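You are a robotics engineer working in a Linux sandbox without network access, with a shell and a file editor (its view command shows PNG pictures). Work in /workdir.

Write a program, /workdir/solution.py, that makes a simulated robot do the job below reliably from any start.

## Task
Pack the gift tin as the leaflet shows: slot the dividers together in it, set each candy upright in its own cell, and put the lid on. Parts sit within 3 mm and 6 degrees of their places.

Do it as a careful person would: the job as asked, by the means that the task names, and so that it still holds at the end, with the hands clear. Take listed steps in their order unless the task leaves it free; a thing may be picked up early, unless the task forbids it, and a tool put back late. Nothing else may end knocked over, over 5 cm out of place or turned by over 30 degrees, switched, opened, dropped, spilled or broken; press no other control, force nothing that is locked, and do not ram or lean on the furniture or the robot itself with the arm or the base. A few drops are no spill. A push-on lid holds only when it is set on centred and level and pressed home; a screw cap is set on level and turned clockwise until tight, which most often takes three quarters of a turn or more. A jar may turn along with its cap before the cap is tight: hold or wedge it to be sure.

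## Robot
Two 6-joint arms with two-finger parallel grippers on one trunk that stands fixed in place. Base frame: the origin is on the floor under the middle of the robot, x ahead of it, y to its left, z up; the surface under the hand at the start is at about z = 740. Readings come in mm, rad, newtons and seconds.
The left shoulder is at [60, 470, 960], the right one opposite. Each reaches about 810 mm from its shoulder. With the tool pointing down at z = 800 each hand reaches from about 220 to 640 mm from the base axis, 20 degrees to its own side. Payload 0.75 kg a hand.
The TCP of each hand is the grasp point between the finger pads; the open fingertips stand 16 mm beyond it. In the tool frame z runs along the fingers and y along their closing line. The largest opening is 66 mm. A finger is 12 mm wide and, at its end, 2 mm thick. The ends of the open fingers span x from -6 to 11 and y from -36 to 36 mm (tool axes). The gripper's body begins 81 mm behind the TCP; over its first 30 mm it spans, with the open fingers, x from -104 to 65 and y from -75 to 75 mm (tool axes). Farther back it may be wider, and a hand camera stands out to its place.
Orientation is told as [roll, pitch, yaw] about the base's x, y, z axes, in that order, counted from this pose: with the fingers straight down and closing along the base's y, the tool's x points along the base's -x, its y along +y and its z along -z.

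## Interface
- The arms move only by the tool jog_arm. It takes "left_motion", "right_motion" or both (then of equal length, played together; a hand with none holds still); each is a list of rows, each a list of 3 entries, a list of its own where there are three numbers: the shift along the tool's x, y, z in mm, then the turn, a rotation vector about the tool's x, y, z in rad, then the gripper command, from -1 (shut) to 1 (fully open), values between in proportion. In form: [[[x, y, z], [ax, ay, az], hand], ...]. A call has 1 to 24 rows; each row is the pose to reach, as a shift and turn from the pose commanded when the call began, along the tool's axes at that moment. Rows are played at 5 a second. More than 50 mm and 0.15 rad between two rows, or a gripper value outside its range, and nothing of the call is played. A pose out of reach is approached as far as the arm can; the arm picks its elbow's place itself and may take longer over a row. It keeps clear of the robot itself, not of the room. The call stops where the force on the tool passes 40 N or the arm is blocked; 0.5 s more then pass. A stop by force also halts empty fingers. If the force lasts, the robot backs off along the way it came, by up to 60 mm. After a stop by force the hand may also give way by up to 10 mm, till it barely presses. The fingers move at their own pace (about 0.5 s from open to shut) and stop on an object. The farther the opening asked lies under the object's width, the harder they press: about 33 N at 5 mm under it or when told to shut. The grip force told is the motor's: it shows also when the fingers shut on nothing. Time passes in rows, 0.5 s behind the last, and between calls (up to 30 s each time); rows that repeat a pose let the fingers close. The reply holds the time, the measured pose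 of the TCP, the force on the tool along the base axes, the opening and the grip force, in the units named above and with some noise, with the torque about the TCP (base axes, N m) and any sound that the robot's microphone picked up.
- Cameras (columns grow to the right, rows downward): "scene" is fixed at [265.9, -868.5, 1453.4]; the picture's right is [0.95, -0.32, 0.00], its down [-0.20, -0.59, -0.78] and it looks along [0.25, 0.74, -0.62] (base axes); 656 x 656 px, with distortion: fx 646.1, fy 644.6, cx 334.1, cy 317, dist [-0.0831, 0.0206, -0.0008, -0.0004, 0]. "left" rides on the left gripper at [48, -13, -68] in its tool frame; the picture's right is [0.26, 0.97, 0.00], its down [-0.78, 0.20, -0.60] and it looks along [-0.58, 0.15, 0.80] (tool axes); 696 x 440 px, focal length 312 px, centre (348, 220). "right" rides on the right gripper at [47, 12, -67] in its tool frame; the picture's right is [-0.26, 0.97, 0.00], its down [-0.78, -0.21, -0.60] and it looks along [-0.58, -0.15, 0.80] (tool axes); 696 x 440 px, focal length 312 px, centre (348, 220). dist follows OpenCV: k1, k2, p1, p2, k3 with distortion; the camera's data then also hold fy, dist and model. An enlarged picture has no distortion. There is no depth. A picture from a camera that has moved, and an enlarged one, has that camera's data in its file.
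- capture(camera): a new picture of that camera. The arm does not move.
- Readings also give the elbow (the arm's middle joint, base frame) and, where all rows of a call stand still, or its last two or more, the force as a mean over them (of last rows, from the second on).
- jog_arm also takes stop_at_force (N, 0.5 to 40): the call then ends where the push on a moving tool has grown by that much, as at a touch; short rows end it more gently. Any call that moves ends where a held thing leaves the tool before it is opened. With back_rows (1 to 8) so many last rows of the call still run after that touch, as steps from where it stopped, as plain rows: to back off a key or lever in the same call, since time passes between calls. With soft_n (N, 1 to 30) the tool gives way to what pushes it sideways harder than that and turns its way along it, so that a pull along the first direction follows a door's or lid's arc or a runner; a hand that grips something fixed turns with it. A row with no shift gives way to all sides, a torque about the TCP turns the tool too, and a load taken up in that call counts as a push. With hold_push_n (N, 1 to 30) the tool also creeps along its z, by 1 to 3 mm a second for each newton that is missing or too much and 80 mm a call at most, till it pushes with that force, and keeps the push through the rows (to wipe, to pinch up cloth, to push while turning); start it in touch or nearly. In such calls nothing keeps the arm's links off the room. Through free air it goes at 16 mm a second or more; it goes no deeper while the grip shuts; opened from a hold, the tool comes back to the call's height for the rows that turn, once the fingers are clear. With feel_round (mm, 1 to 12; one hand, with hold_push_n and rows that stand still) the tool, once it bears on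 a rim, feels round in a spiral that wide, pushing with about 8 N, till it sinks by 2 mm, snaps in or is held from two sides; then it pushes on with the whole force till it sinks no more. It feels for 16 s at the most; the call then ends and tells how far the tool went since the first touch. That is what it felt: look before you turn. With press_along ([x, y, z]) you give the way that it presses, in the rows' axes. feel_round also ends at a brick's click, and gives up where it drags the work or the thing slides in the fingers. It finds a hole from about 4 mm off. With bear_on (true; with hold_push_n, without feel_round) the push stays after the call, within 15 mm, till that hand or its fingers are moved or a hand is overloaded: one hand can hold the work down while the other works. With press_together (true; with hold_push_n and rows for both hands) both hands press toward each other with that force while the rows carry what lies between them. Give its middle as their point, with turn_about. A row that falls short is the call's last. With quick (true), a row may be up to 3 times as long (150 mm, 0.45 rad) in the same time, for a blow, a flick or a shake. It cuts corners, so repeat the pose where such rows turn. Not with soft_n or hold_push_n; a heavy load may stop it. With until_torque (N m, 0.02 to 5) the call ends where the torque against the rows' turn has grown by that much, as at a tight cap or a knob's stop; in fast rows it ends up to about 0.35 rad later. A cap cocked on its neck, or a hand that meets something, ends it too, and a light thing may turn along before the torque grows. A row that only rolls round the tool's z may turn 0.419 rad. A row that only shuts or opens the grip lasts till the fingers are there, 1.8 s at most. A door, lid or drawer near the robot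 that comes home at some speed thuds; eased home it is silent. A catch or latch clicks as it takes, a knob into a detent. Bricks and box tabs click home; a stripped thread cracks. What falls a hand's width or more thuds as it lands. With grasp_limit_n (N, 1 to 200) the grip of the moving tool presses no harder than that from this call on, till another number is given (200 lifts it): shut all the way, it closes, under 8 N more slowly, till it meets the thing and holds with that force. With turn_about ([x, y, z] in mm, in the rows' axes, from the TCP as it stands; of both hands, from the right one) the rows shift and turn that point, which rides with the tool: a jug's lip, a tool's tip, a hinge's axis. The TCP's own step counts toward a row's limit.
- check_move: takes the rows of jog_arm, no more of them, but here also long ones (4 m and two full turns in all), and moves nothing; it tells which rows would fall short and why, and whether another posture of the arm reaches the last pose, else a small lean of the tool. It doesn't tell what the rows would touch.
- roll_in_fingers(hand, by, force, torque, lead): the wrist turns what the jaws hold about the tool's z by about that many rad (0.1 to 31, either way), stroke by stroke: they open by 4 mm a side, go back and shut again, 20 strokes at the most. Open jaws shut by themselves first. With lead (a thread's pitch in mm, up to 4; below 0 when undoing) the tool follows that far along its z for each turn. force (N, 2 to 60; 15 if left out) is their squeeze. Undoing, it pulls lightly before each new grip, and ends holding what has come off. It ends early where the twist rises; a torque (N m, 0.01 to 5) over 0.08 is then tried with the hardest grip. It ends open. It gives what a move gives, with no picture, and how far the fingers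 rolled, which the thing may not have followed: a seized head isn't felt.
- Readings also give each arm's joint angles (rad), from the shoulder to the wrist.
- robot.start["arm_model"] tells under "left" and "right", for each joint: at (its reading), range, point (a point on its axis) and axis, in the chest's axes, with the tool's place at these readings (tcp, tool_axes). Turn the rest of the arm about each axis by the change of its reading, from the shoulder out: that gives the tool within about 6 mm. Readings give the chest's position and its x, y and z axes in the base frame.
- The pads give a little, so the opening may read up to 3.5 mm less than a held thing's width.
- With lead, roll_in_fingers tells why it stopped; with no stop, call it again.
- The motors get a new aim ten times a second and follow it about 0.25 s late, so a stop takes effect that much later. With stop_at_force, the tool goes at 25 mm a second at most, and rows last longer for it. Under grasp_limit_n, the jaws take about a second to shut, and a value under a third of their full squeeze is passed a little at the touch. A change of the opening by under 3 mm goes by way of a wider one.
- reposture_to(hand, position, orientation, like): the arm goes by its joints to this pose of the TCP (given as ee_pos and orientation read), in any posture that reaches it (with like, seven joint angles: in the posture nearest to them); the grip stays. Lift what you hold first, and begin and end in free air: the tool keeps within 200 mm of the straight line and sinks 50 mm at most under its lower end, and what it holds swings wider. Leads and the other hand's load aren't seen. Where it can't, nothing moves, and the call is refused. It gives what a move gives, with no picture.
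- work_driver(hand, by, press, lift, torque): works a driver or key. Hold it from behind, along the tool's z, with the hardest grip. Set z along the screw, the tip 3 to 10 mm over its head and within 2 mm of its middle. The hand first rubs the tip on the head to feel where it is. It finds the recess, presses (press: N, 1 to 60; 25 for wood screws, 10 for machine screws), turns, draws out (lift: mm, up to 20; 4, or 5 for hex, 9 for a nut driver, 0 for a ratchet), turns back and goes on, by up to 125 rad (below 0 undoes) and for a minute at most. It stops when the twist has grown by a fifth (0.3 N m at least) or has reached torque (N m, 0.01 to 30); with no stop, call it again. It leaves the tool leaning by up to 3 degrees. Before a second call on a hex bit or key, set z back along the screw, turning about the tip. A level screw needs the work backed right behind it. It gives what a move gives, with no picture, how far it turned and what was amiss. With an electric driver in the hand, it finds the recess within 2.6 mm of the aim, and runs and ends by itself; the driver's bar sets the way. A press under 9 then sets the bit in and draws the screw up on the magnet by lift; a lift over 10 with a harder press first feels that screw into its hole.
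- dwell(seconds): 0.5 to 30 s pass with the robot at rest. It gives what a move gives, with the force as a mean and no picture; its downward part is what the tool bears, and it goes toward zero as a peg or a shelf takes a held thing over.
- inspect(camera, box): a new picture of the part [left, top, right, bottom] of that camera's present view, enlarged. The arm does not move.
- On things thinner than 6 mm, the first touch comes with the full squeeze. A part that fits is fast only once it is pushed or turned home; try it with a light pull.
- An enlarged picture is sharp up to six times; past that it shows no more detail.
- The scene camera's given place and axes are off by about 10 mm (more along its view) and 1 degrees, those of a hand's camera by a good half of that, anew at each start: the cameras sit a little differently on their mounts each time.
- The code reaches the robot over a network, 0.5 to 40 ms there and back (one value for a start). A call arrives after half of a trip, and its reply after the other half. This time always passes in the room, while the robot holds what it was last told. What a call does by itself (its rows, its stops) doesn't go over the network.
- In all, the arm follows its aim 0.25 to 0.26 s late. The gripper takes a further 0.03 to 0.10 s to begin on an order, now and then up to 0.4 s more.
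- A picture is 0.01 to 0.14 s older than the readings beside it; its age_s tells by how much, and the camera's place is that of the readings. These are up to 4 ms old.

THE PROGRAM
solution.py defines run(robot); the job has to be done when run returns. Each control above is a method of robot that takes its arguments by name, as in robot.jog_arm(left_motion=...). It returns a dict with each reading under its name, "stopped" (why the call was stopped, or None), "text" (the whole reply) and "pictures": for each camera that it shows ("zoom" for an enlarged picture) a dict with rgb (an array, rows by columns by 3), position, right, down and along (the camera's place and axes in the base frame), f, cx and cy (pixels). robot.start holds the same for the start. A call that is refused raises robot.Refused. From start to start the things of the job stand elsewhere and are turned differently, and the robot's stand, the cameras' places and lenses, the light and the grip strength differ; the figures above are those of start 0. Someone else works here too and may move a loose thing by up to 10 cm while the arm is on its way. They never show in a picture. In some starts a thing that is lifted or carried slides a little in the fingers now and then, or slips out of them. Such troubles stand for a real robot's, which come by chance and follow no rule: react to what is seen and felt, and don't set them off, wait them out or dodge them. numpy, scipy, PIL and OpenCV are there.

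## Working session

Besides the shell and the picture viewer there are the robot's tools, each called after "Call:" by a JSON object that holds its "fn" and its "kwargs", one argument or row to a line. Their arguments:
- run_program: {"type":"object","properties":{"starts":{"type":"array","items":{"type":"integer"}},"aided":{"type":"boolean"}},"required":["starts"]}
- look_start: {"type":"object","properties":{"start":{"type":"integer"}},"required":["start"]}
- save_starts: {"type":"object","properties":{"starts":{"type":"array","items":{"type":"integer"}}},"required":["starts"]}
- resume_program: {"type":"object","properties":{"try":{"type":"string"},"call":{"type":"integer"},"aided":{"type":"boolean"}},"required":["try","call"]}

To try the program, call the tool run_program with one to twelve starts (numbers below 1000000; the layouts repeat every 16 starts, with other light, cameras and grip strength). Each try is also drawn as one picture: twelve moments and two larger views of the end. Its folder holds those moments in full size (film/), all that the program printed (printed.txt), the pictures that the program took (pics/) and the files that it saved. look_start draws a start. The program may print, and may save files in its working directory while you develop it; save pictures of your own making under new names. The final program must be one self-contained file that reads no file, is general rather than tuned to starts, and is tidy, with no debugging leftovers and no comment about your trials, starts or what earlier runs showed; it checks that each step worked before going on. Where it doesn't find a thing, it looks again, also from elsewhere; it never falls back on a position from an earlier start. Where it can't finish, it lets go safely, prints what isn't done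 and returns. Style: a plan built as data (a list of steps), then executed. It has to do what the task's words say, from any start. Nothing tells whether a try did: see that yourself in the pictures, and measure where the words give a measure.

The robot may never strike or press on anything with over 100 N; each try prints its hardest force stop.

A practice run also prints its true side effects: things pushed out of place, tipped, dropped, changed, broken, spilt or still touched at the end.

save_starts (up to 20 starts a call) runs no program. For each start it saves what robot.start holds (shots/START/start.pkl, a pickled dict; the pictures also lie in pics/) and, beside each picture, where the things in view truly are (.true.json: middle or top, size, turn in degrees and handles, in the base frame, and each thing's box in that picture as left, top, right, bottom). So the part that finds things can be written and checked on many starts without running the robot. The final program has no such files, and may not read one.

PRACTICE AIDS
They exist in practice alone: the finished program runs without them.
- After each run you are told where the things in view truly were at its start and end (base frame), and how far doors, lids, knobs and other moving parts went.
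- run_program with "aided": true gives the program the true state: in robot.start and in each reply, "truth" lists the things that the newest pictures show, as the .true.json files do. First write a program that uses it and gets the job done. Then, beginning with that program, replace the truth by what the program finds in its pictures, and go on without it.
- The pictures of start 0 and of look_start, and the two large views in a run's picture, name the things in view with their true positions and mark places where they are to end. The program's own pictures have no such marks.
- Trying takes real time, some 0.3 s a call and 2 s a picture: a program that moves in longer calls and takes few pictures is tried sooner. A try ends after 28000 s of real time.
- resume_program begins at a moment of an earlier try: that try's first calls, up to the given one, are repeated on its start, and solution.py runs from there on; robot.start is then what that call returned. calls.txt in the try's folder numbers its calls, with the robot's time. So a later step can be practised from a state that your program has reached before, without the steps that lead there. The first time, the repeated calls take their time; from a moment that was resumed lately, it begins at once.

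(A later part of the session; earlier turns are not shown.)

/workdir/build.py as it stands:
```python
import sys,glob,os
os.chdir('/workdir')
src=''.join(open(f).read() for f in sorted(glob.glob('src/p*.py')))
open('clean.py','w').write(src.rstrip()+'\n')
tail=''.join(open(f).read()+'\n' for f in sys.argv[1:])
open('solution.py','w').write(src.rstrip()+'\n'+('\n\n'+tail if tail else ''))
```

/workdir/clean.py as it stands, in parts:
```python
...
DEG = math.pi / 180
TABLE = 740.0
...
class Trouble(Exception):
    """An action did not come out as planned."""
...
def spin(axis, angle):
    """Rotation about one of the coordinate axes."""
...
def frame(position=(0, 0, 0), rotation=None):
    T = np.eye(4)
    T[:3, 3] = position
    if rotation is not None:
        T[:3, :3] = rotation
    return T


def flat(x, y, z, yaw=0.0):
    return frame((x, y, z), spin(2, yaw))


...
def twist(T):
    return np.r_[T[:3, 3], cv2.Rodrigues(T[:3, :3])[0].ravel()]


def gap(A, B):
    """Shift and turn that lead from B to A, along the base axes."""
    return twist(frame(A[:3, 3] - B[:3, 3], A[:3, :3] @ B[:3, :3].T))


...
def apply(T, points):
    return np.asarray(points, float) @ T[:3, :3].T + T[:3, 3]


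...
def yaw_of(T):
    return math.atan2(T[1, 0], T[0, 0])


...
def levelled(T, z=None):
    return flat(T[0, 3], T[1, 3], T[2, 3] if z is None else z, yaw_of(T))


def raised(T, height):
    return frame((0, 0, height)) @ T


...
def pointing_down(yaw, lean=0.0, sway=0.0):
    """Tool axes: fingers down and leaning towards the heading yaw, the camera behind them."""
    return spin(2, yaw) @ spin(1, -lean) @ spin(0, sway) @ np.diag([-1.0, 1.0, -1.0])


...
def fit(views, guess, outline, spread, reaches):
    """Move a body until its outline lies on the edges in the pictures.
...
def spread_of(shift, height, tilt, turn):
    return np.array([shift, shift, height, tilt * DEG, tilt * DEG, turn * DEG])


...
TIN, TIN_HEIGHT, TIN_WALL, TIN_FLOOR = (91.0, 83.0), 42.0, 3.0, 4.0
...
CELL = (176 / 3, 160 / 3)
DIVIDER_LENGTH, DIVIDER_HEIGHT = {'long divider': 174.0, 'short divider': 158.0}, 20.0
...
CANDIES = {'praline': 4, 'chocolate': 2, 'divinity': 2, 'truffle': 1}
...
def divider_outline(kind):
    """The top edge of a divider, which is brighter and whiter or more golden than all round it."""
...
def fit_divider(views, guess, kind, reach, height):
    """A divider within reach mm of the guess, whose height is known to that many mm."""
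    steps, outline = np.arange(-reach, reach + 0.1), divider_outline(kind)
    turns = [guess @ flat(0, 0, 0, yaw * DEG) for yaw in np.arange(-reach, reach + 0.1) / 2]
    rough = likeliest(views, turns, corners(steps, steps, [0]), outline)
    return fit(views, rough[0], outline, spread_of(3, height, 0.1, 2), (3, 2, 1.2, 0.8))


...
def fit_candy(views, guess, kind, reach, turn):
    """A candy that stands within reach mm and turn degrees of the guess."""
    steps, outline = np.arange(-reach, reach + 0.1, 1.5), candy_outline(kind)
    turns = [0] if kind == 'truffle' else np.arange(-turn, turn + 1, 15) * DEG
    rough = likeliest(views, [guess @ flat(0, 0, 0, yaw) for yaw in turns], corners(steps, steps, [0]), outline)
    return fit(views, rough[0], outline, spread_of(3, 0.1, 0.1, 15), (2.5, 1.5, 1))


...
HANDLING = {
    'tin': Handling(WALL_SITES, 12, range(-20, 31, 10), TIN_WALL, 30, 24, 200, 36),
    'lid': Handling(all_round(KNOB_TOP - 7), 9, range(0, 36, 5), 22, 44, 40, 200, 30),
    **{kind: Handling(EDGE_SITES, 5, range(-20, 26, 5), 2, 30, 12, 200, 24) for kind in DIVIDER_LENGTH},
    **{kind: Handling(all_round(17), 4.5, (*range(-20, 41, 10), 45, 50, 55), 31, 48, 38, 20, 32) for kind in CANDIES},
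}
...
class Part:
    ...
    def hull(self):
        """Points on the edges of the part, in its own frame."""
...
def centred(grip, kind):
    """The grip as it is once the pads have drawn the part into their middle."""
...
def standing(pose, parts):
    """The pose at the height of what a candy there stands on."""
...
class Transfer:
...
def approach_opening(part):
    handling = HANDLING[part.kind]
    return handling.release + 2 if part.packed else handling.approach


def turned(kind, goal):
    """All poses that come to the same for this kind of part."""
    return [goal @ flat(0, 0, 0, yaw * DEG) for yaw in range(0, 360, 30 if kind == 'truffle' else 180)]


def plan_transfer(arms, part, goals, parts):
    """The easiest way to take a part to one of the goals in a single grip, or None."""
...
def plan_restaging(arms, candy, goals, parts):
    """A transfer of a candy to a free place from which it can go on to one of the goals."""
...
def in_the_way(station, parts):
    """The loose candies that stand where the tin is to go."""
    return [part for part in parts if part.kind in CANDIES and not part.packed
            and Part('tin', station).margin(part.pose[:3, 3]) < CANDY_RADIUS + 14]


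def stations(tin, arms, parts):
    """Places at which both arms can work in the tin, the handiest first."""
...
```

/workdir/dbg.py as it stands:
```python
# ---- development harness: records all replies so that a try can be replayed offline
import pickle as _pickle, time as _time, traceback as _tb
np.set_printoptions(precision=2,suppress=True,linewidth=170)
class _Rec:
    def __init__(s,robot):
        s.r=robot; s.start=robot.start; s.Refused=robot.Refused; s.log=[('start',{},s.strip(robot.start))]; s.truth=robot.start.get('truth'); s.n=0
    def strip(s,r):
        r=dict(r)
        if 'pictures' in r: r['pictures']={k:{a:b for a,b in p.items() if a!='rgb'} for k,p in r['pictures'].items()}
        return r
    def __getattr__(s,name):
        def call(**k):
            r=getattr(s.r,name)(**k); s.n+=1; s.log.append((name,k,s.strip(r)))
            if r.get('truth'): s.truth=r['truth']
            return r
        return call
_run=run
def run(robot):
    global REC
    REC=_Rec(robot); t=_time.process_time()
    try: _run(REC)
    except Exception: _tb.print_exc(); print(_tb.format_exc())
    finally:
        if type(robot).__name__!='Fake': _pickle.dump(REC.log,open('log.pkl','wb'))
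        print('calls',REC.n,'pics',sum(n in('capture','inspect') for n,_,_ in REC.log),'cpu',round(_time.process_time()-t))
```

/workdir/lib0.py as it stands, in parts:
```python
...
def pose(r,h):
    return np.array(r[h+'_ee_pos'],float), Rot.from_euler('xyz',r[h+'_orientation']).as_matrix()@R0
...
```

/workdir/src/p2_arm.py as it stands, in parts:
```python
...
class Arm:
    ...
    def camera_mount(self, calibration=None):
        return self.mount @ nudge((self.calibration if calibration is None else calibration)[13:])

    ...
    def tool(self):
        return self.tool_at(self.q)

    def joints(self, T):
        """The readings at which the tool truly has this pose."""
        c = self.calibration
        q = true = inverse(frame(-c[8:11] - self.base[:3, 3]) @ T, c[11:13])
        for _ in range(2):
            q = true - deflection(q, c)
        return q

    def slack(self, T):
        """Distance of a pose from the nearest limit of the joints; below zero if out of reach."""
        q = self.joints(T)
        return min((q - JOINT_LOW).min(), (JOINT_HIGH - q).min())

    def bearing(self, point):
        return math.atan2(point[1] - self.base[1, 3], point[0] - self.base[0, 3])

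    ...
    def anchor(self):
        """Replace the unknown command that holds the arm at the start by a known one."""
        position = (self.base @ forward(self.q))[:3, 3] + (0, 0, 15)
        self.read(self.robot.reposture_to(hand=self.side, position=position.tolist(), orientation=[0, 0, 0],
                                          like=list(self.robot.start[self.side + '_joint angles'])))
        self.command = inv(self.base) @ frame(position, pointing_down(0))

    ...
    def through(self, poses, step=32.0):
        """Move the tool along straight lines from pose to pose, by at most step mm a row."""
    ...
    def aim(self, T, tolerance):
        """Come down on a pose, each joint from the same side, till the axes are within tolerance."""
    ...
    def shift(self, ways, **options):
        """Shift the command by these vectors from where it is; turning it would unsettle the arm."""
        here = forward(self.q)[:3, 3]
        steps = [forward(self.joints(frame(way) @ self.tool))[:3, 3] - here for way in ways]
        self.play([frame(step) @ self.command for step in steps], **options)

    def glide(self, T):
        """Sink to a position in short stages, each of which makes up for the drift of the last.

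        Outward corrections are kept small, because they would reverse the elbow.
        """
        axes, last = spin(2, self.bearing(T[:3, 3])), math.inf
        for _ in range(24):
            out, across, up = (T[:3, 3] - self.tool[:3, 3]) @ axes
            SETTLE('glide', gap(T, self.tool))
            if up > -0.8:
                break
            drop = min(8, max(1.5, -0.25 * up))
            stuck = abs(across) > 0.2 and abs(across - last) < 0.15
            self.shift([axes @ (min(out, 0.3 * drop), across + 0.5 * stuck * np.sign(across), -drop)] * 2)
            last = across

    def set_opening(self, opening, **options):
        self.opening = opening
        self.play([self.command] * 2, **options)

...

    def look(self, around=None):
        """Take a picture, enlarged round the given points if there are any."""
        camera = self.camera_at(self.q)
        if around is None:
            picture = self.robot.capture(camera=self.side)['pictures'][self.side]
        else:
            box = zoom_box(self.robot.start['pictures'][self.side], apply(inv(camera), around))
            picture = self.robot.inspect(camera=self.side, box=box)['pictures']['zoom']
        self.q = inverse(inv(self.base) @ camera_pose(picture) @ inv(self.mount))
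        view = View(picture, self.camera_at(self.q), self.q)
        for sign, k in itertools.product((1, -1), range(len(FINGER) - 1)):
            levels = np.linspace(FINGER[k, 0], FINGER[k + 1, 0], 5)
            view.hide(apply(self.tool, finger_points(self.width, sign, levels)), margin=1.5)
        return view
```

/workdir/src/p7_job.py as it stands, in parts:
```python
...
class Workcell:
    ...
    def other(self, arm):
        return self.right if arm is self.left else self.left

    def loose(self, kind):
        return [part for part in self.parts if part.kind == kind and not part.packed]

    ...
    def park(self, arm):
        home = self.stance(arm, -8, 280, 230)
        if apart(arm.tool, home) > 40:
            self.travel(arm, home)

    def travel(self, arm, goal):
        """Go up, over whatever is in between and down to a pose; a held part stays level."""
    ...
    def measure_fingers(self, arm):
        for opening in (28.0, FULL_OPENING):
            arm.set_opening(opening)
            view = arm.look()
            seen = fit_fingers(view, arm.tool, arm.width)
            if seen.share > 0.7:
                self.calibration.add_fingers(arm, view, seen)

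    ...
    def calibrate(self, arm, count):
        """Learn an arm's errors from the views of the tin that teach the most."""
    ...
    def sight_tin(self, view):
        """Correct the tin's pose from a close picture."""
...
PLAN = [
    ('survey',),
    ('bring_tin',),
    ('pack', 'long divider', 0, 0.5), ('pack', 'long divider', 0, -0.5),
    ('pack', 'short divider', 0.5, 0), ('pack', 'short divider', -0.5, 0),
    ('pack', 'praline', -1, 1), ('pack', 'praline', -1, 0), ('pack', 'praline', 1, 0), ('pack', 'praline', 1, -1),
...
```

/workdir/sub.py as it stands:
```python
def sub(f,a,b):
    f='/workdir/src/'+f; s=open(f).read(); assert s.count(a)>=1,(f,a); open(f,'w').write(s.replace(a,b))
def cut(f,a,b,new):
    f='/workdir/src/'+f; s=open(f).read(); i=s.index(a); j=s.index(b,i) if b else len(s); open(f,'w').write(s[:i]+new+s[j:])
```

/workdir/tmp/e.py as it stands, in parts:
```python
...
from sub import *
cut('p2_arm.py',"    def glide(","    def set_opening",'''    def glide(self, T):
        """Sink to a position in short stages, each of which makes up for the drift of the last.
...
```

```bash
cd /workdir; cat src/p5_calibration.py src/p6_world.py src/p6z_planner.py
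```

```text
# ------------------------------------------------------------------------------- calibration

def whitener(information, floor):
    """Matrix that turns the error of a measured pose into standard deviations."""
    covariance = inv(information + np.diag([1e-6] * 3 + [1e-2] * 3)) + np.diag(np.square(floor))
    return np.linalg.cholesky(inv(covariance)).T


class Calibration:
    """Least-squares fit of both arms' errors to their pictures of the tin and their fingers."""

    def __init__(self, arms):
        self.arms = arms
        self.places = []        # x, y and yaw of every place at which the tin was seen
        self.sightings = []     # (arm, place or None, function that gives the misfit)
        self.covariance = np.diag(np.tile(CALIBRATION_SPREAD, len(arms)) ** 2)

    def columns(self, arm):
        size = len(CALIBRATION_SPREAD)
        return np.arange(size) + size * self.arms.index(arm)

    def add_fingers(self, arm, view, seen):
        camera = inv(seen.pose) @ view.pose
        weigh = whitener(seen.information, spread_of(0.2, 0.2, 0.1, 0.1))
        self.sightings.append((arm, None, lambda x: weigh @ twist(camera @ inv(arm.camera_mount(x)))))
        self.solve()

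    def add_tin(self, arm, view, seen):
        """Learn from a picture of the tin, at its last place or at a new one; returns that place."""
        q, tin = view.joints, inv(view.pose) @ seen.pose
        weigh = whitener(seen.information, spread_of(0.3, 0.3, 0.1, 0.1))

        def misfit(x):
            error = inv(arm.camera_at(q, x[:-3]) @ tin) @ flat(x[-3], x[-2], TABLE, x[-1])
            return weigh @ twist(error if error[0, 0] > 0 else HALF_TURN @ error)

        if not self.places or self.surprise(arm, misfit) > 7:
            self.places.append(np.array([*seen.pose[:2, 3], yaw_of(seen.pose)]))
        self.sightings.append((arm, len(self.places) - 1, misfit))
        self.solve()
        x, y, yaw = self.places[-1]
        return flat(x, y, TABLE, yaw)

    def surprise(self, arm, misfit):
        """By how many standard deviations a sighting misses the last place of the tin."""
        used = np.r_[self.columns(arm), -3, -2, -1]
        error, J = slopes(misfit, np.r_[arm.calibration, self.places[-1]], [1e-5] * len(used))
        return math.sqrt(error @ inv(np.eye(6) + J @ self.covariance[np.ix_(used, used)] @ J.T) @ error)

    def solve(self, rounds=3):
        known = len(self.arms) * len(CALIBRATION_SPREAD)
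        x = np.concatenate([arm.calibration for arm in self.arms] + self.places)
        spread = np.r_[np.tile(CALIBRATION_SPREAD, len(self.arms)), [300, 300, 1] * len(self.places)]
        for _ in range(rounds):
            normal, pull = np.diag(spread ** -2.0), x / spread ** 2 * (np.arange(len(x)) < known)
            for arm, place, misfit in self.sightings:
                used = self.columns(arm)
                if place is not None:
                    used = np.r_[used, known + 3 * place + np.arange(3)]
                error, J = slopes(misfit, x[used], spread[used] * 1e-4)
                weight = 1 / math.sqrt(1 + error @ error / 12)
                normal[np.ix_(used, used)] += weight * J.T @ J
                pull[used] += weight * J.T @ error
            x = x - np.linalg.solve(normal, pull)
        for arm in self.arms:
            arm.calibration = x[self.columns(arm)]
        self.places, self.covariance = list(x[known:].reshape(-1, 3)), inv(normal)

    def doubt(self, arm, T, tin):
        """How much a picture of the tin from this tool pose would teach."""
        q, used = arm.joints(T), self.columns(arm)
        seen = inv(tin) @ arm.camera_at(q)
        _, J = slopes(lambda x: twist(seen @ inv(arm.camera_at(q, x)) @ tin),
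                      arm.calibration, CALIBRATION_SPREAD * 1e-4)
        J = J / spread_of(0.4, 0.6, 0.2, 0.15)[:, None]
        return np.linalg.slogdet(np.eye(6) + J @ self.covariance[np.ix_(used, used)] @ J.T)[1]


# --------------------------------------------------------------------- clearances and grips

# The upright prisms that make up each thing: half length, half width, corner radius, top, wall.
SOLID = 999.0
SHAPES = {
    'tin': [(*TIN, 0, TIN_HEIGHT, TIN_WALL), (*TIN, 0, TIN_FLOOR, SOLID)],
    'lid': [(*LID, 0, LID_HEIGHT, SOLID), (11, 11, 11, KNOB_TOP, SOLID)],
    'rack': [(*RACK, 0, RACK_HEIGHT, SOLID)],
    'tray': [(TRAY, TRAY, 0, TRAY_HEIGHT, 6), (TRAY, TRAY, 0, TRAY_FLOOR, SOLID)],
    'leaflet': [(50, 260, 0, 310, SOLID)],
    **{kind: [(length / 2, 1, 0, DIVIDER_HEIGHT, SOLID)] for kind, length in DIVIDER_LENGTH.items()},
    **{kind: [(*[CANDY_RADIUS] * 3, CUP_HEIGHT, SOLID), (14, 14, 14, CANDY_HEIGHT, SOLID)]
       for kind in CANDIES},
}


@dataclass(frozen=True)
class Handling:
    """How a kind of part is held."""
    sites: tuple        # points to pinch, each with the heading of the hand in degrees
    depth: float        # how far the fingertips reach past that point
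    leans: tuple
    width: float        # of the part between the pads
    approach: float     # opening on the way down to it
    release: float      # opening to let it go
    squeeze: float      # N
    hover: float        # how far over the grip the fingers are clear of it


def all_round(height):
    return tuple(((0, 0, height), heading) for heading in range(0, 360, 10))


WALL_SITES = tuple(((x * (TIN[0] - 1.5), y * (TIN[1] - 1.5), TIN_HEIGHT - 10), 90 * abs(x) + turn)
                   for x, y in ((1, 0), (-1, 0), (0, 1), (0, -1)) for turn in (0, 180))
EDGE_SITES = tuple(((0, 0, DIVIDER_HEIGHT - 4), heading) for heading in (0, 180))
HANDLING = {
    'tin': Handling(WALL_SITES, 12, range(-20, 31, 10), TIN_WALL, 30, 24, 200, 36),
    'lid': Handling(all_round(KNOB_TOP - 7), 9, range(0, 36, 5), 22, 44, 40, 200, 30),
    **{kind: Handling(EDGE_SITES, 5, range(-20, 26, 5), 2, 30, 12, 200, 24) for kind in DIVIDER_LENGTH},
    **{kind: Handling(all_round(17), 4.5, (*range(-20, 41, 10), 45, 50, 55), 31, 48, 38, 20, 32) for kind in CANDIES},
}


@dataclass(eq=False)
class Part:
    kind: str
    pose: np.ndarray
    packed: bool = False

    def hull(self):
        """Points on the edges of the part, in its own frame."""
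        rings = []
        for half_x, half_y, radius, top, _ in SHAPES[self.kind]:
            outline = radius * unit(ring(1, 1)[::15]) if radius else ring(half_x, half_y)[::5]
            outline = np.vstack([outline, -outline])
            rings += [np.column_stack([outline, np.full(len(outline), z)]) for z in (0, top)]
        return np.vstack(rings)

    def margin(self, points, prism=0):
        """Horizontal distance of points from the part's outline, below zero inside it."""
        half_x, half_y, radius, *_ = SHAPES[self.kind][prism]
        local = abs((points - self.pose[:3, 3]) @ self.pose[:3, :2]) + radius
        return outside(local[..., 0] - half_x, local[..., 1] - half_y) - radius

    def distance(self, points):
        heights, distances = (points - self.pose[:3, 3]) @ self.pose[:3, 2], []
        for prism, (*_, top, wall) in enumerate(SHAPES[self.kind]):
            side = self.margin(points, prism)
            distances.append(outside(np.maximum(side, -side - wall), heights - top))
        return np.min(distances, 0)

    def grips(self):
        """Tool poses, in the part's frame, at which it can be held."""
        handling = HANDLING[self.kind]
        return [frame(site, pointing_down(heading * DEG, lean * DEG)) @ frame((0, 0, handling.depth - TIP))
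                for site, heading in handling.sites for lean in handling.leans]


def centred(grip, kind):
    """The grip as it is once the pads have drawn the part into their middle."""
    part = inv(grip)
    if kind in DIVIDER_LENGTH:
        normal = part[:3, 1] * np.sign(part[1, 1])
        part[:3, :3] = rotv(np.cross(normal, (0, 1, 0))) @ part[:3, :3]
    if kind != 'tin':
        part[1, 3] -= apply(part, HANDLING[kind].sites[0][0])[1]
    return inv(part)


def upright(T, grip):
    """The tool pose, turned about the wrist till the held part is level."""
    axes = (levelled(T @ inv(grip)) @ grip)[:3, :3]
    return frame(T[:3, 3] + HAND * (axes[:, 2] - T[:3, 2]), axes)


def outside(a, b):
    """Signed distance from the corner of the region where both a and b are negative."""
    return np.hypot(np.maximum(a, 0), np.maximum(b, 0)) + np.minimum(np.maximum(a, b), 0)


def clearance(points, parts):
    """Least distance of a set of points from the table and the parts, up to 30 mm."""
    points = points[points[:, 2] < TABLE + 300]
    low, high = points.min(0, initial=1e4), points.max(0, initial=-1e4)
    least = min(30, low[2] - TABLE)
    for part in parts:
        size = math.hypot(*SHAPES[part.kind][0][:2]) + 30
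        if (low[:2] - size < part.pose[:2, 3]).all() and (part.pose[:2, 3] < high[:2] + size).all():
            least = min(least, part.distance(points).min())
    return least


def standing(pose, parts):
    """The pose at the height of what a candy there stands on."""
    for part in parts:
        floor = {'tray': TRAY_FLOOR, 'tin': TIN_FLOOR}.get(part.kind)
        if floor and part.margin(pose[:3, 3]) < 0:
            return levelled(pose, TABLE + floor)
    return levelled(pose, TABLE)


def find_candies(views, area, others):
    """The upright candies in an area, each measured in the nearest view that shows it well."""
    views = [view.without(p for p in others if p.kind in ('tin', 'lid', 'leaflet')) for view in views]
    spots = [(norm(view.pose[:3, 3] - (x, y, TABLE)), flat(x, y, TABLE), view)
             for view in views for x, y in red_spots(view, area)]
    found = []
    for distance, spot, view in sorted(spots, key=lambda entry: entry[0]):
        if distance > 480 or any(apart(spot, part.pose) < 31 for part in found):
            continue
        fits = {kind: fit_candy([view], standing(spot, others), kind, 6, 90)
                for kind in ('praline', 'chocolate', 'truffle')}
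        kind = candy_kind(view, best(fits.values()).pose)
        seen = fits.get(kind, fits['praline'])
        if seen.matched > 28 and clearance(raised(seen.pose, 25)[None, :3, 3], others) > 12:
            found.append(Part(kind, levelled(seen.pose)))
    return found


# ---------------------------------------------------------------------------------- planning

@dataclass
class Transfer:
    score: float
    arm: Arm
    part: Part
    grip: np.ndarray
    goal: np.ndarray


def ease(arm, T, opening, others, least_room):
    """How well a hand can work at a pose, by its room and its reach; -inf where it can't."""
    slack = min(arm.slack(T), arm.slack(raised(T, 55)))
    room = clearance(apply(T, hand_points(opening)), others) if slack > 0.035 else -math.inf
    return min(room, 4) + 12 * min(slack, 0.3) + 6 * -T[2, 2] if room > least_room else -math.inf


def approach_opening(part):
    handling = HANDLING[part.kind]
    return handling.release + 2 if part.packed else handling.approach


def turned(kind, goal):
    """All poses that come to the same for this kind of part."""
    return [goal @ flat(0, 0, 0, yaw * DEG) for yaw in range(0, 360, 30 if kind == 'truffle' else 180)]


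def plan_transfer(arms, part, goals, parts):
    """The easiest way to take a part to one of the goals in a single grip, or None."""
    others, handling = [other for other in parts if other is not part], HANDLING[part.kind]
    chosen = None
    for arm, grip in itertools.product(arms, part.grips()):
        picking = ease(arm, part.pose @ grip, approach_opening(part), others, -1.5 if part.packed else 1)
        for goal in goals if picking > -math.inf else ():
            score = picking + 1.5 * ease(arm, goal @ grip, handling.release, others, -0.2)
            if score > (chosen.score if chosen else -math.inf):
                chosen = Transfer(score, arm, part, grip, goal)
    return chosen


def strain(arm, pose, easy):
    """By how much a place lies beyond an arm's easy reach."""
    return max(0, apart(arm.base, pose) - easy)


def free_spots(candy, parts, picker, placer):
    """Free places for a candy among the other things, the handiest for the two arms first."""
    others = [other for other in parts if other is not candy]
    loose = np.float32([part.pose[:2, 3] for part in parts if part.kind != 'leaflet'])
    covered, spots = cv2.convexHull(loose), []
    for x, y in itertools.product(range(290, 620, 20), range(-420, 300, 20)):
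        spot = standing(flat(x, y, TABLE), others)
        room = min(abs(part.margin(spot[:3, 3])) if part.kind == 'tray' else part.margin(spot[:3, 3])
                   for part in others)
        if room > 40 and cv2.pointPolygonTest(covered, (x, y), True) > -10:
            cost = strain(picker, spot, 560) + strain(placer, spot, 500) + 0.1 * apart(spot, candy.pose)
            spots.append((cost - min(room, 60), spot))
    return [spot for _, spot in sorted(spots, key=lambda entry: entry[0])]


def plan_restaging(arms, candy, goals, parts):
    """A transfer of a candy to a free place from which it can go on to one of the goals."""
    routes = [free_spots(candy, parts, picker, placer) for picker in arms[::-1] for placer in arms[::-1]]
    others = [other for other in parts if other is not candy]
    for rank, spots in itertools.product(range(0, 12, 3), routes):
        if rank < len(spots):
            yaws = [spots[rank] @ flat(0, 0, 0, yaw * DEG) for yaw in range(0, 360, 60)]
            first = plan_transfer(arms, candy, yaws, parts)
            if first and (not goals or plan_transfer(arms, Part(candy.kind, first.goal), goals, others)):
                return first
    return None


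def in_the_way(station, parts):
    """The loose candies that stand where the tin is to go."""
    return [part for part in parts if part.kind in CANDIES and not part.packed
            and Part('tin', station).margin(part.pose[:3, 3]) < CANDY_RADIUS + 14]


def stations(tin, arms, parts):
    """Places at which both arms can work in the tin, the handiest first."""
    fixed, hull = [p for p in parts if p is not tin and p.kind not in CANDIES], tin.hull()
    rated = [(sum(strain(arm, tin.pose, 560) for arm in arms) - 25, tin.pose)]
    for x, y, turn in itertools.product(range(340, 481, 10), range(-90, 91, 10), range(-30, 31, 10)):
        pose = flat(x, y, TABLE, yaw_of(tin.pose) + turn * DEG)
        points = apply(pose, hull)
        if points[:, 0].min() > WORK_AREA[0][0] + 20 and min(p.margin(points).min() for p in fixed) > 14:
            cost = sum(strain(arm, pose, 560) for arm in arms) + 8 * len(in_the_way(pose, parts))
            rated.append((cost + 0.03 * apart(pose, tin.pose) + 0.15 * abs(turn), pose))
    return [pose for _, pose in sorted(rated, key=lambda entry: entry[0])]
```

```bash
cd /workdir; cat src/p7_job.py; cat tmp/st.py; cat tmp/r1.py; cat dev.py
```

```text
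# ------------------------------------------------------------------------------ moving and seeing

class Workcell:
    """Both arms and what they know of the things on the table."""

    def __init__(self, robot):
        self.robot = robot
        self.left, self.right = self.arms = [Arm(robot, side) for side in ('left', 'right')]
        self.calibration = Calibration(self.arms)
        self.tin, self.parts = None, []
        self.held = None        # the transfer under way, with its grip as last measured

    def other(self, arm):
        return self.right if arm is self.left else self.left

    def loose(self, kind):
        return [part for part in self.parts if part.kind == kind and not part.packed]

    def contents(self):
        return [part for part in self.parts if part.packed]

    def carried_by(self, arm):
        return self.held.part if self.held and self.held.arm is arm else None

    def stance(self, arm, bearing, radius, height):
        """Tool pose at a radius from the shoulder; bearings count towards the other arm."""
        yaw = bearing * DEG * (1 if arm is self.right else -1)
        position = arm.base[:3, 3] + spin(2, yaw) @ (radius, 0, TABLE + height - arm.base[2, 3])
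        return frame(position, pointing_down(yaw))

    def park(self, arm):
        home = self.stance(arm, -8, 280, 230)
        if apart(arm.tool, home) > 40:
            self.travel(arm, home)

    def travel(self, arm, goal):
        """Go up, over whatever is in between and down to a pose; a held part stays level."""
        load, points = self.carried_by(arm), hand_points(arm.opening)
        start, end = arm.q, arm.joints(goal)
        count = math.ceil(max(norm(gap(goal, arm.tool)[:3]) / 15, abs(end - start).max() / 0.06, 1))
        poses = [arm.tool_at(start + (end - start) * k / count) for k in range(count + 1)]
        if load:
            points = np.vstack([points, apply(inv(self.held.grip), load.hull())])
            poses = [upright(T, self.held.grip) for T in poses]
        others = [part for part in self.parts if part is not load]
        floor = TABLE + (0 if others else 70)
        for T in poses:
            body = apply(T, points)
            low = body[:, 2].min()
            while floor < TABLE + 200 and clearance(body + (0, 0, max(0, floor - low)), others) < 12:
                floor = max(floor, low) + 3
        poses = [raised(T, max(0, floor - apply(T, points)[:, 2].min())) for T in poses]
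        arm.through([poses[0], *poses[::2], poses[-1], poses[-1], goal])

    def viewpoints(self, arm, target, distances):
        """Tool poses from which the camera has a point in clear view."""
        poses, hand = [], hand_points(FULL_OPENING)
        for turn, lean, sway, distance in itertools.product(
                range(-150, 151, 30), (-25, -10, 10, 25), (-20, 0, 20), distances):
            axes = pointing_down(arm.bearing(target) + turn * DEG, lean * DEG, sway * DEG)
            T = frame(target - axes @ apply(arm.camera_mount(), np.array([0, -0.16, 1]) * distance), axes)
            body = apply(T, hand)
            if arm.slack(T) > 0.1 and body[:, 2].min() > TABLE + 70 and body[:, 0].max() < 690:
                poses.append(T)
        return poses

    def look_down_on(self, arm, pose, points, distances):
        """Take an enlarged picture of some points of a part from as steeply above as can be."""
        def cost(T):
            sight = unit((T @ arm.camera_mount())[:3, 3] - pose[:3, 3])
            return math.acos(sight[2]) + 0.1 * abs(arm.joints(T) - arm.q).max()

        poses = self.viewpoints(arm, pose[:3, 3], distances)
        if not poses:
            raise Trouble(f'the {arm.side} camera cannot get there')
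        self.park(self.other(arm))
        self.travel(arm, min(poses, key=cost))
        return arm.look(apply(pose, points))

    # the survey

    def measure_fingers(self, arm):
        for opening in (28.0, FULL_OPENING):
            arm.set_opening(opening)
            view = arm.look()
            seen = fit_fingers(view, arm.tool, arm.width)
            if seen.share > 0.7:
                self.calibration.add_fingers(arm, view, seen)

    def scan(self, arm):
        self.park(self.other(arm))
        shots = []
        for radius, bearings, height in ((250, (0, 45), 290), (400, (60, 32, 4), 250), (520, (0, 25, 48), 190)):
            for bearing in bearings:
                self.travel(arm, self.stance(arm, bearing, radius, height))
                shots.append((arm, arm.look()))
        return shots

    def move_tin(self, pose):
        """Note a new pose of the tin; what is packed goes along."""
        pose = pose if (inv(self.tin.pose) @ pose)[0, 0] > 0 else pose @ HALF_TURN
        for part in self.contents():
            part.pose = pose @ inv(self.tin.pose) @ part.pose
        self.tin.pose = pose

    def find_tin(self, view):
        """The tin in a picture that shows all of it, wherever it may have gone."""
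        rough, _ = search([view], TIN_PATTERN, around(self.tin.pose, 130), np.arange(0, 180, 4) * DEG, 4)
        return best(fit([view], guess, tin_outline, spread_of(15, 15, 4, 4), (24, 16, 10, 6, 4, 2, 1.5))
                    for guess in (self.tin.pose, rough, rough @ flat(0, 0, 0, 90 * DEG)))

    def calibrate(self, arm, count):
        """Learn an arm's errors from the views of the tin that teach the most."""
        self.park(self.other(arm))
        for _ in range(count):
            poses = self.viewpoints(arm, raised(self.tin.pose, 20)[:3, 3], (230, 310, 390))
            if not poses:
                return
            self.travel(arm, max(poses, key=lambda T: self.calibration.doubt(arm, T, self.tin.pose)))
            view = arm.look()
            seen = self.find_tin(view)
            if seen.share > 0.72 and seen.matched > 100:
                self.move_tin(self.calibration.add_tin(arm, view, seen))

    def find_parts(self, shots):
        """Rebuild the list of loose things from pictures of the whole table."""
        for arm, view in shots:
            view.pose = arm.camera_at(view.joints)
        views = [view.without([self.tin]) for _, view in shots]
        lid, tray, rack, foot = (search(views, pattern, area, np.radians(yaws), pitch)[0]
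                                 for pattern, area, yaws, pitch in FURNITURE)
        parts = [self.tin, Part('lid', lid), Part('tray', tray), Part('rack', rack),
                 Part('leaflet', foot @ frame(rotation=spin(1, LEAFLET_LEAN)) @ frame((50, 0, 0)))]
        parts += [Part(kind, rack @ frame((0, y, RACK_FLOOR))) for kind, y in RACK_SLOTS]
        self.parts = parts + find_candies(views, WORK_AREA, parts) + self.contents()

    def survey(self):
        for arm in self.arms:
            self.measure_fingers(arm)
        shots = self.scan(self.left) + self.scan(self.right)
        found = [search([view], TIN_PATTERN, WORK_AREA, np.arange(0, 180, 6) * DEG, 6) for _, view in shots]
        self.tin = Part('tin', max(found, key=lambda entry: entry[1])[0])
        for arm in sorted(self.arms, key=lambda arm: apart(arm.base, self.tin.pose)):
            self.calibrate(arm, 6)
            for view in (view for taker, view in shots if taker is arm):
                view.pose = arm.camera_at(view.joints)
                seen = fit([view], self.tin.pose, tin_outline, spread_of(8, 8, 2, 2), (12, 8, 4, 2, 1.5))
                if seen.share > 0.8 and seen.matched > 100:
                    self.move_tin(self.calibration.add_tin(arm, view, seen))
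        self.find_parts(shots)

    # close looks

    def sight_tin(self, view):
        """Correct the tin's pose from a close picture."""
        view = view.without(self.contents() + ([self.held.part] if self.held else []))
        seen = fit([view], levelled(self.tin.pose, TABLE), tin_outline, spread_of(2, 1, 0.3, 0.7), (5, 3, 2, 1, 0.7))
        LOG('tin', seen.matched, round(seen.share, 2), twist(inv(levelled(self.tin.pose, TABLE)) @ seen.pose) * (1, 1, 1, 57, 57, 57))
        if seen.share < 0.6 or seen.matched < 25:
            raise Trouble('the tin is not where it was')
        self.move_tin(seen.pose)

    def sight(self, arm, part, earlier=()):
        """Correct the pose of a part under the hand."""
        view = arm.look()
        if part.kind == 'tin':
            return self.sight_tin(view)
        if part.kind in CANDIES:
            seen = fit_candy([view], standing(part.pose, self.parts), part.kind, 12, 30)
        elif part.kind == 'lid':
            seen = fit([*earlier, view], part.pose, lid_outline, spread_of(5, 1, 0.3, 3), (10, 6, 4, 2, 1))
        else:
            seen = fit_divider([*earlier, view], part.pose, part.kind, 6, 1.5)
        LOG('sight', part.kind, seen.matched, round(seen.share, 2), twist(inv(part.pose) @ seen.pose) * (1, 1, 1, 57, 57, 57))
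        if seen.share < 0.5:
            raise Trouble(f'the {part.kind} is not where it was')
        part.pose = levelled(seen.pose)


# ----------------------------------------------------------------------------------- the job

class Packer(Workcell):

    def pick(self, transfer):
        arm, part, handling = transfer.arm, transfer.part, HANDLING[transfer.part.kind]
        self.park(self.other(arm))
        earlier = []
        if part.kind in DIVIDER_LENGTH:
            arm.opening = FULL_OPENING
            earlier = [self.look_down_on(arm, part.pose, part.hull() * (1.15, 1, 1), (190, 230))]
            part.pose = levelled(fit_divider(earlier, part.pose, part.kind, 10, 0.1).pose)
        arm.opening = approach_opening(part)
        self.travel(arm, raised(part.pose @ transfer.grip, handling.hover))
        self.sight(arm, part, earlier)
        grip = part.pose @ transfer.grip
        arm.settle(raised(grip, handling.hover), 1.0)
        arm.through([raised(grip, 3)], 10)
        arm.settle(grip, 0.7)
        arm.set_opening(0, grasp_limit_n=handling.squeeze)
        LOG('gripped', part.kind, arm.width, twist(inv(grip) @ arm.tool) * (1, 1, 1, 57, 57, 57))
        if abs(arm.width - handling.width) > 5:
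            raise Trouble(f'the {part.kind} is not in the fingers')
        part.packed = False
        self.held = Transfer(0, arm, part, centred(inv(part.pose) @ arm.tool, part.kind), transfer.goal)

    def check_hold(self, view):
        arm, part = self.held.arm, self.held.part
        part.pose = arm.tool @ inv(self.held.grip)
        if part.kind in CANDIES:
            seen = fit_candy([view], part.pose, part.kind, 6, 15)
            LOG('hold', seen.matched, round(seen.share, 2), twist(inv(part.pose) @ seen.pose) * (1, 1, 1, 57, 57, 57))
            if seen.share > 0.5:
                part.pose = seen.pose
                self.held.grip = inv(part.pose) @ arm.tool

    def put(self, into_tin):
        held = self.held
        arm, part, handling = held.arm, held.part, HANDLING[held.part.kind]
        place = inv(self.tin.pose) @ held.goal
        rise = TIN_HEIGHT + 8 - TIN_FLOOR if into_tin else 14
        self.travel(arm, raised(held.goal, rise) @ held.grip)
        view = arm.look()
        self.check_hold(view)
        if into_tin:
            HOOK('hover', self)
            self.sight_tin(view)
            held.goal = self.tin.pose @ place
        final = held.goal @ held.grip
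        arm.settle(raised(final, rise), 0.7)
        if part.kind in DIVIDER_LENGTH:
            arm.through([raised(final, 23)], 8)
            arm.settle(raised(final, 21), 0.4)
            arm.through([raised(final, -3)], 4)
        else:
            arm.through([raised(final, 3)], 10)
            arm.settle(final, 0.6)
        LOG('put', part.kind, twist(inv(held.goal) @ arm.tool @ inv(held.grip)) * (1, 1, 1, 57, 57, 57))
        arm.set_opening(handling.release)
        self.held, part.pose, part.packed = None, held.goal, into_tin
        if part is self.tin:
            part.pose = levelled(part.pose)
        arm.through([raised(arm.tool, 45)], 10)

    def transfer(self, transfer, into_tin=False):
        if transfer is None:
            raise Trouble('no grip reaches both places')
        LOG('transfer', transfer.arm.side, transfer.part.kind, transfer.part.pose[:2, 3], '->', transfer.goal[:2, 3], 'lean', round(-math.degrees(math.asin(transfer.grip[2, 0]))))
        self.pick(transfer)
        self.put(into_tin)

    def bring_tin(self):
        station = stations(self.tin, self.arms, self.parts)[0]
        if station is self.tin.pose:
            return
        for candy in in_the_way(station, self.parts):
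            self.transfer(plan_restaging(self.arms, candy, [], self.parts + [Part('tin', station)]))
        self.transfer(plan_transfer(self.arms, self.tin, [station], self.parts))
        for arm in self.arms:
            self.calibrate(arm, 5)

    def pack(self, kind, column, row):
        goal = self.tin.pose @ flat(column * CELL[0], row * CELL[1], TIN_FLOOR, 90 * DEG * (kind == 'short divider'))
        goals = turned(kind, goal)
        options = [plan_transfer(self.arms, part, goals, self.parts) for part in self.loose(kind)]
        options = [option for option in options if option]
        if not options:
            part = self.loose(kind)[0]
            self.transfer(plan_restaging(self.arms, part, goals, self.parts))
            options = [plan_transfer(self.arms, part, goals, self.parts)]
        chosen = max(options, key=lambda option: option.score)
        self.transfer(chosen, True)
        HOOK('packed', self, chosen)


PLAN = [
    ('survey',),
    ('bring_tin',),
    ('pack', 'long divider', 0, 0.5), ('pack', 'long divider', 0, -0.5),
    ('pack', 'short divider', 0.5, 0), ('pack', 'short divider', -0.5, 0),
    ('pack', 'praline', -1, 1), ('pack', 'praline', -1, 0), ('pack', 'praline', 1, 0), ('pack', 'praline', 1, -1),
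    ('pack', 'chocolate', 1, 1), ('pack', 'chocolate', -1, -1),
    ('pack', 'divinity', 0, 1), ('pack', 'divinity', 0, -1),
    ('pack', 'truffle', 0, 0),
]


def run(robot):
    packer = Packer(robot)
    for action, *arguments in PLAN:
        getattr(packer, action)(*arguments)
S=[]
def SETTLE(w,e): S.append((w,e))
def run(robot):
    P=Workcell(robot); rng=np.random.default_rng(0)
    for a in P.arms: a.anchor()
    for a in P.arms:
        P.park(P.other(a))
        for k in range(9):
            while True:
                T=frame((rng.uniform(300,420),rng.uniform(-60,60),900),pointing_down(rng.uniform(-3,3),rng.choice([0,0,10,20])*DEG))
                if a.slack(T)>.1 and a.slack(raised(T,-50))>.1: break
            P.travel(a,T); S.append(('travel',gap(T,a.tool))); a.aim(T,.3*DEG); a.glide(raised(T,-27)); S.append(('gate',gap(raised(T,-27),a.tool)))
            a.shift([(0,0,-3),(0,0,-6),(0,0,-6)]); S.append(('end',gap(raised(T,-33),a.tool)))
    _pickle.dump(S,open('st.pkl','wb'))
import sys; sys.path.insert(0,'/workdir')
import solution as S, numpy as np
from replay import *
from tools import draw,mont
op=S.Arm.play
def play(s,c,**k):
    q0=s.q.copy(); op(s,c,**k)
    if getattr(s,'goal',None) is not None and 76<S.REC.n<108: print(S.REC.n,len(c),'push',(c[0]-s.goal)*1e3,'end',(c[-1]-s.goal)*1e3,'q',(s.q-s.goal)*1e3)
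S.Arm.play=play
os_=S.Arm.settle
def settle(s,T,*a):
    s.goal=s.joints(T); print('SETTLE q',(s.q-s.goal)*1e3,'cmd',(s.command-s.goal)*1e3,s.goal); os_(s,T,*a); s.goal=None
S.Arm.settle=settle
ims=[]; of=S.fit_divider
def fd(views,g,k,*a):
    r=of(views,g,k,*a)
    for v in views: ims.append(draw(v,S.apply(r.pose,S.divider_outline(k)()[0][0][::3])))
    return r
S.fit_divider=fd
np.set_printoptions(precision=1)
try: S.run(Fake(sys.argv[1]))
except Done: pass
mont(ims,2)
import numpy as np, json, cv2, glob, os, pickle
from PIL import Image
from scipy.spatial.transform import Rotation as Rot
def load(f):
    p=json.load(open(f[:-4]+'.json'))
    for k in ('position','right','down','along'): p[k]=np.array(p[k],float)
    p['rgb']=np.array(Image.open(f).convert('RGB'))
    return p
def mont(ims,cols,out='/workdir/tmp/a.png',sc=1.0):
    ims=[cv2.resize(np.ascontiguousarray(i),None,fx=sc,fy=sc,interpolation=cv2.INTER_AREA if sc<1 else cv2.INTER_CUBIC) if sc!=1 else i for i in ims]
    w=max(i.shape[1] for i in ims);h=max(i.shape[0] for i in ims)
    rows=(len(ims)+cols-1)//cols
    m=np.zeros((h*rows,w*cols,3),np.uint8)
    for k,i in enumerate(ims):
        if i.ndim==2: i=np.dstack([i]*3)
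        m[(k//cols)*h:(k//cols)*h+i.shape[0],(k%cols)*w:(k%cols)*w+i.shape[1]]=i
    Image.fromarray(m).save(out)
```

View /workdir/start0/pics/000_scene.png

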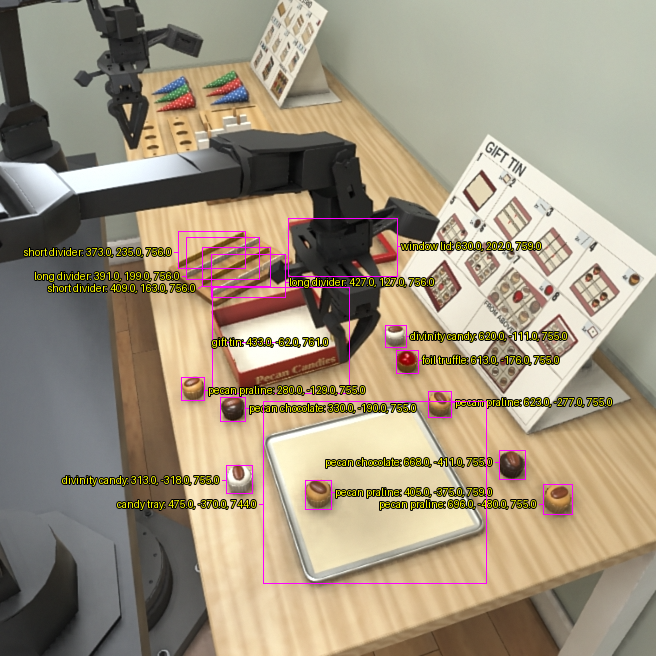

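```bash
cd /workdir; cat > tmp/e1.py <<'EOF'
import sys; sys.path.insert(0,'/workdir')
from sub import *
cut('p2_arm.py','    def glide(self, T):','    def set_opening','''    def glide(self, T):
        """Sink to a position in short stages, each of which makes up for the drift of the last.

        Tells whether the tool got there; if it meets something, it stays in light touch.
        """
        axes, pressed = spin(2, self.bearing(T[:3, 3])), 0
        while pressed < 5:
            height, error = self.tool[2, 3], (T[:3, 3] - self.tool[:3, 3]) @ axes
            SETTLE('glide', gap(T, self.tool))
            if error[2] > -0.8:
                return True
            drop = np.clip(-0.35 * error[2], 2, 8)
            out, across = np.clip(0.6 * error[:2] * (abs(error[:2]) > 0.3), -2, 2)
            self.shift([axes @ (min(out, 0.3 * drop), across, -drop)] * 2)
            pressed = max(0, pressed + 0.7 * drop - (height - self.tool[2, 3]))
        return False

''')
sub('p2_arm.py','''    def look(self, around=None):''','''    def sees(self, T, points):
        """Whether all these points lie within the picture when the tool has this pose."""
        local = apply(inv(T @ self.camera_mount()), points)
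        return (abs(local[:, :2]) < local[:, 2:] * (1.0, 0.62)).all()

    def look(self, around=None):''')
cut('p7_job.py','    def sight(self, arm, part, earlier=()):','PLAN = [','''    def sight_divider(self, arm, part, grip):
        """Correct a divider's pose from a picture of both its ends, with the hand over it."""
        heading = yaw_of(part.pose @ grip) + math.pi
        ends = apply(part.pose, part.hull() * (1.1, 1, 1))
        poses = [frame(part.pose[:3, 3] + spin(2, heading) @ (-back, 0, height), pointing_down(heading, lean * DEG))
                 for back in range(-40, 161, 10) for height in (70, 100, 130) for lean in range(-25, 26, 5)]
        poses = [T for T in poses if arm.slack(T) > 0.05 and arm.sees(T, ends)]
        if not poses:
            raise Trouble(f'the {arm.side} camera cannot get over the {part.kind}')
        self.travel(arm, min(poses, key=lambda T: norm(arm.joints(T) - arm.joints(part.pose @ grip))))
        seen = fit_divider([arm.look()], part.pose, part.kind, 10, 2)
        LOG('sight', part.kind, seen.matched, round(seen.share, 2), twist(inv(part.pose) @ seen.pose) * (1, 1, 1, 57, 57, 57))
        if seen.share < 0.6:
            raise Trouble(f'the {part.kind} is not where it was')
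        part.pose = levelled(seen.pose)

    def sight(self, arm, part):
        """Correct the pose of a part under the hand."""
        view = arm.look()
        if part.kind == 'tin':
            return self.sight_tin(view)
        if part.kind in CANDIES:
            seen = fit_candy([view], standing(part.pose, self.parts), part.kind, 12, 30)
        else:
            seen = fit([view], part.pose, lid_outline, spread_of(5, 1, 0.3, 3), (10, 6, 4, 2, 1))
        LOG('sight', part.kind, seen.matched, round(seen.share, 2), twist(inv(part.pose) @ seen.pose) * (1, 1, 1, 57, 57, 57))
        if seen.share < 0.5:
            raise Trouble(f'the {part.kind} is not where it was')
        part.pose = levelled(seen.pose)


# ----------------------------------------------------------------------------------- the job

class Packer(Workcell):

    def pick(self, transfer):
        arm, part, handling = transfer.arm, transfer.part, HANDLING[transfer.part.kind]
        self.park(self.other(arm))
        arm.opening = approach_opening(part)
        if part.kind in DIVIDER_LENGTH:
            self.sight_divider(arm, part, transfer.grip)
        self.travel(arm, raised(part.pose @ transfer.grip, handling.hover))
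        if part.kind not in DIVIDER_LENGTH:
            self.sight(arm, part)
        grip = part.pose @ transfer.grip
        arm.aim(raised(grip, handling.hover), 0.7 * DEG)
        if not arm.glide(grip):
            raise Trouble(f'the fingers met something on the way to the {part.kind}')
        before = arm.tool
        arm.set_opening(0, grasp_limit_n=handling.squeeze)
        LOG('gripped', part.kind, arm.width, twist(inv(grip) @ before) * (1, 1, 1, 57, 57, 57), twist(inv(before) @ arm.tool)[:3])
        if abs(arm.width - handling.width) > 5:
            raise Trouble(f'the {part.kind} is not in the fingers')
        part.packed = False
        self.held = Transfer(0, arm, part, centred(inv(part.pose) @ arm.tool, part.kind), transfer.goal)
        arm.through([raised(arm.tool, 35)], 10)
        if part.kind in DIVIDER_LENGTH:
            self.check_hold(arm.look())

    def check_hold(self, view):
        arm, part = self.held.arm, self.held.part
        part.pose = arm.tool @ inv(self.held.grip)
        if part.kind in CANDIES:
            seen = fit_candy([view], part.pose, part.kind, 6, 15)
        elif part.kind in DIVIDER_LENGTH:
            seen = fit([view], part.pose, divider_outline(part.kind), np.r_[0.01, 0.5, 0.01, 1e-4, 1e-4, DEG], (2, 1.2, 0.8))
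        else:
            return
        LOG('hold', seen.matched, round(seen.share, 2), twist(inv(part.pose) @ seen.pose) * (1, 1, 1, 57, 57, 57))
        if seen.share > 0.5:
            part.pose = seen.pose
            self.held.grip = inv(part.pose) @ arm.tool

    def slot_in(self, arm, final):
        """Lower a divider to the floor; where it catches, slide it to and fro till it drops."""
        for _ in range(3):
            arm.glide(raised(final, -2))
            height = arm.tool[2, 3]
            LOG('slot', twist(inv(self.held.goal) @ arm.tool @ inv(self.held.grip)) * (1, 1, 1, 57, 57, 57))
            if height < final[2, 3] + 3:
                return
            axis = self.held.goal[:3, 0 if height > final[2, 3] + 30 else 1]
            for way in (3, -6, 9, -12, 6):
                arm.shift([axis * way / 2, axis * way, axis * way])
                LOG('  sweep', twist(inv(self.held.goal) @ arm.tool @ inv(self.held.grip))[:3])
                if arm.tool[2, 3] < height - 2:
                    break
        raise Trouble('the divider does not go in')

    def put(self, into_tin):
        held = self.held
        arm, part, handling = held.arm, held.part, HANDLING[held.part.kind]
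        place = inv(self.tin.pose) @ held.goal
        rise = TIN_HEIGHT + 14 - TIN_FLOOR if into_tin else 20
        self.travel(arm, raised(held.goal, rise) @ held.grip)
        view = arm.look()
        if part.kind in CANDIES:
            self.check_hold(arm.look(apply(arm.tool @ inv(held.grip), part.hull() * 1.3)))
        if into_tin:
            self.sight_tin(view)
            held.goal = self.tin.pose @ place
        final = held.goal @ held.grip
        arm.aim(raised(final, rise), 0.3 * DEG if part.kind in DIVIDER_LENGTH else 0.7 * DEG)
        if part.kind in DIVIDER_LENGTH:
            self.slot_in(arm, final)
        else:
            arm.glide(raised(final, -0.5))
        LOG('put', part.kind, twist(inv(held.goal) @ arm.tool @ inv(held.grip)) * (1, 1, 1, 57, 57, 57))
        arm.set_opening(handling.release)
        self.held, part.pose, part.packed = None, held.goal, into_tin
        if part is self.tin:
            part.pose = levelled(part.pose)
        arm.through([raised(arm.tool, 50)], 10)

    def transfer(self, transfer, into_tin=False):
        if transfer is None:
            raise Trouble('no grip reaches both places')
        LOG('transfer', transfer.arm.side, transfer.part.kind, transfer.part.pose[:2, 3], '->', transfer.goal[:2, 3], 'lean', round(-math.degrees(math.asin(transfer.grip[2, 0]))))
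        self.pick(transfer)
        self.put(into_tin)

    def bring_tin(self):
        station = stations(self.tin, self.arms, self.parts)[0]
        if station is self.tin.pose:
            return
        for candy in in_the_way(station, self.parts):
            self.transfer(plan_restaging(self.arms, candy, [], self.parts + [Part('tin', station)]))
        self.transfer(plan_transfer(self.arms, self.tin, [station], self.parts))
        for arm in self.arms:
            self.calibrate(arm, 5)

    def pack(self, kind, column, row):
        goal = self.tin.pose @ flat(column * CELL[0], row * CELL[1], TIN_FLOOR, 90 * DEG * (kind == 'short divider'))
        goals = turned(kind, goal)
        options = [plan_transfer(self.arms, part, goals, self.parts) for part in self.loose(kind)]
        options = [option for option in options if option]
        if not options:
            part = self.loose(kind)[0]
            self.transfer(plan_restaging(self.arms, part, goals, self.parts))
            options = [plan_transfer(self.arms, part, goals, self.parts)]
        chosen = max(options, key=lambda option: option.score)
        self.transfer(chosen, True)
        HOOK('packed', self, chosen)


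''')
sub('p7_job.py','''        for arm in self.arms:
            self.measure_fingers(arm)''','''        for arm in self.arms:
            arm.anchor()
            self.measure_fingers(arm)''')
sub('p7_job.py','floor = TABLE + (0 if others else 70)','floor = TABLE + (50 if others else 70)')
EOF
python tmp/e1.py
cat > dev_run.py <<'EOF'
# ---- development hooks
_LOGS=[]
def LOG(*a): _LOGS.append(' '.join([f'[{REC.n}]']+[str(x) for x in a]))
def SETTLE(w,e): _LOGS.append(f'[{REC.n}] ~{w} {e*(1,1,1,57,57,57)}')
def truth_report(P):
    T=REC.truth or []
    tin=[t for t in T if t['name']=='gift tin']
    if not tin: return
    F=flat(*tin[0]['centre'][:2],TABLE,tin[0]['yaw']*DEG); out=[]
    for t in T:
        p=apply(inv(F),t['centre'])
        if t is not tin[0] and abs(p[0])<95 and abs(p[1])<90: out.append('%s(%.1f %.1f %.0f y%.0f t%.0f)'%(t['name'].split()[-1 if 'pecan' in t['name'] else 0][:4],*p,(t['yaw']-tin[0]['yaw']+45)%180-45,t.get('tilt',0)))
    LOG('TRUE tin',tin[0]['centre'],tin[0]['yaw'],*out)
def HOOK(what,P,t=None):
    if what=='packed':
        t.arm.look(); truth_report(P)
def run(robot):
    P=Packer(robot)
    try:
        for i,(action,*arguments) in enumerate(PLAN[:STOP]):
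            LOG('==',action,*arguments); getattr(P,action)(*arguments)
    finally:
        open('notes.txt','w').write('\n'.join(_LOGS)+'\n')
STOP=8
EOF
python build.py dev_run.py dbg.py; python -c "import solution"
```

```text
(no output)
```

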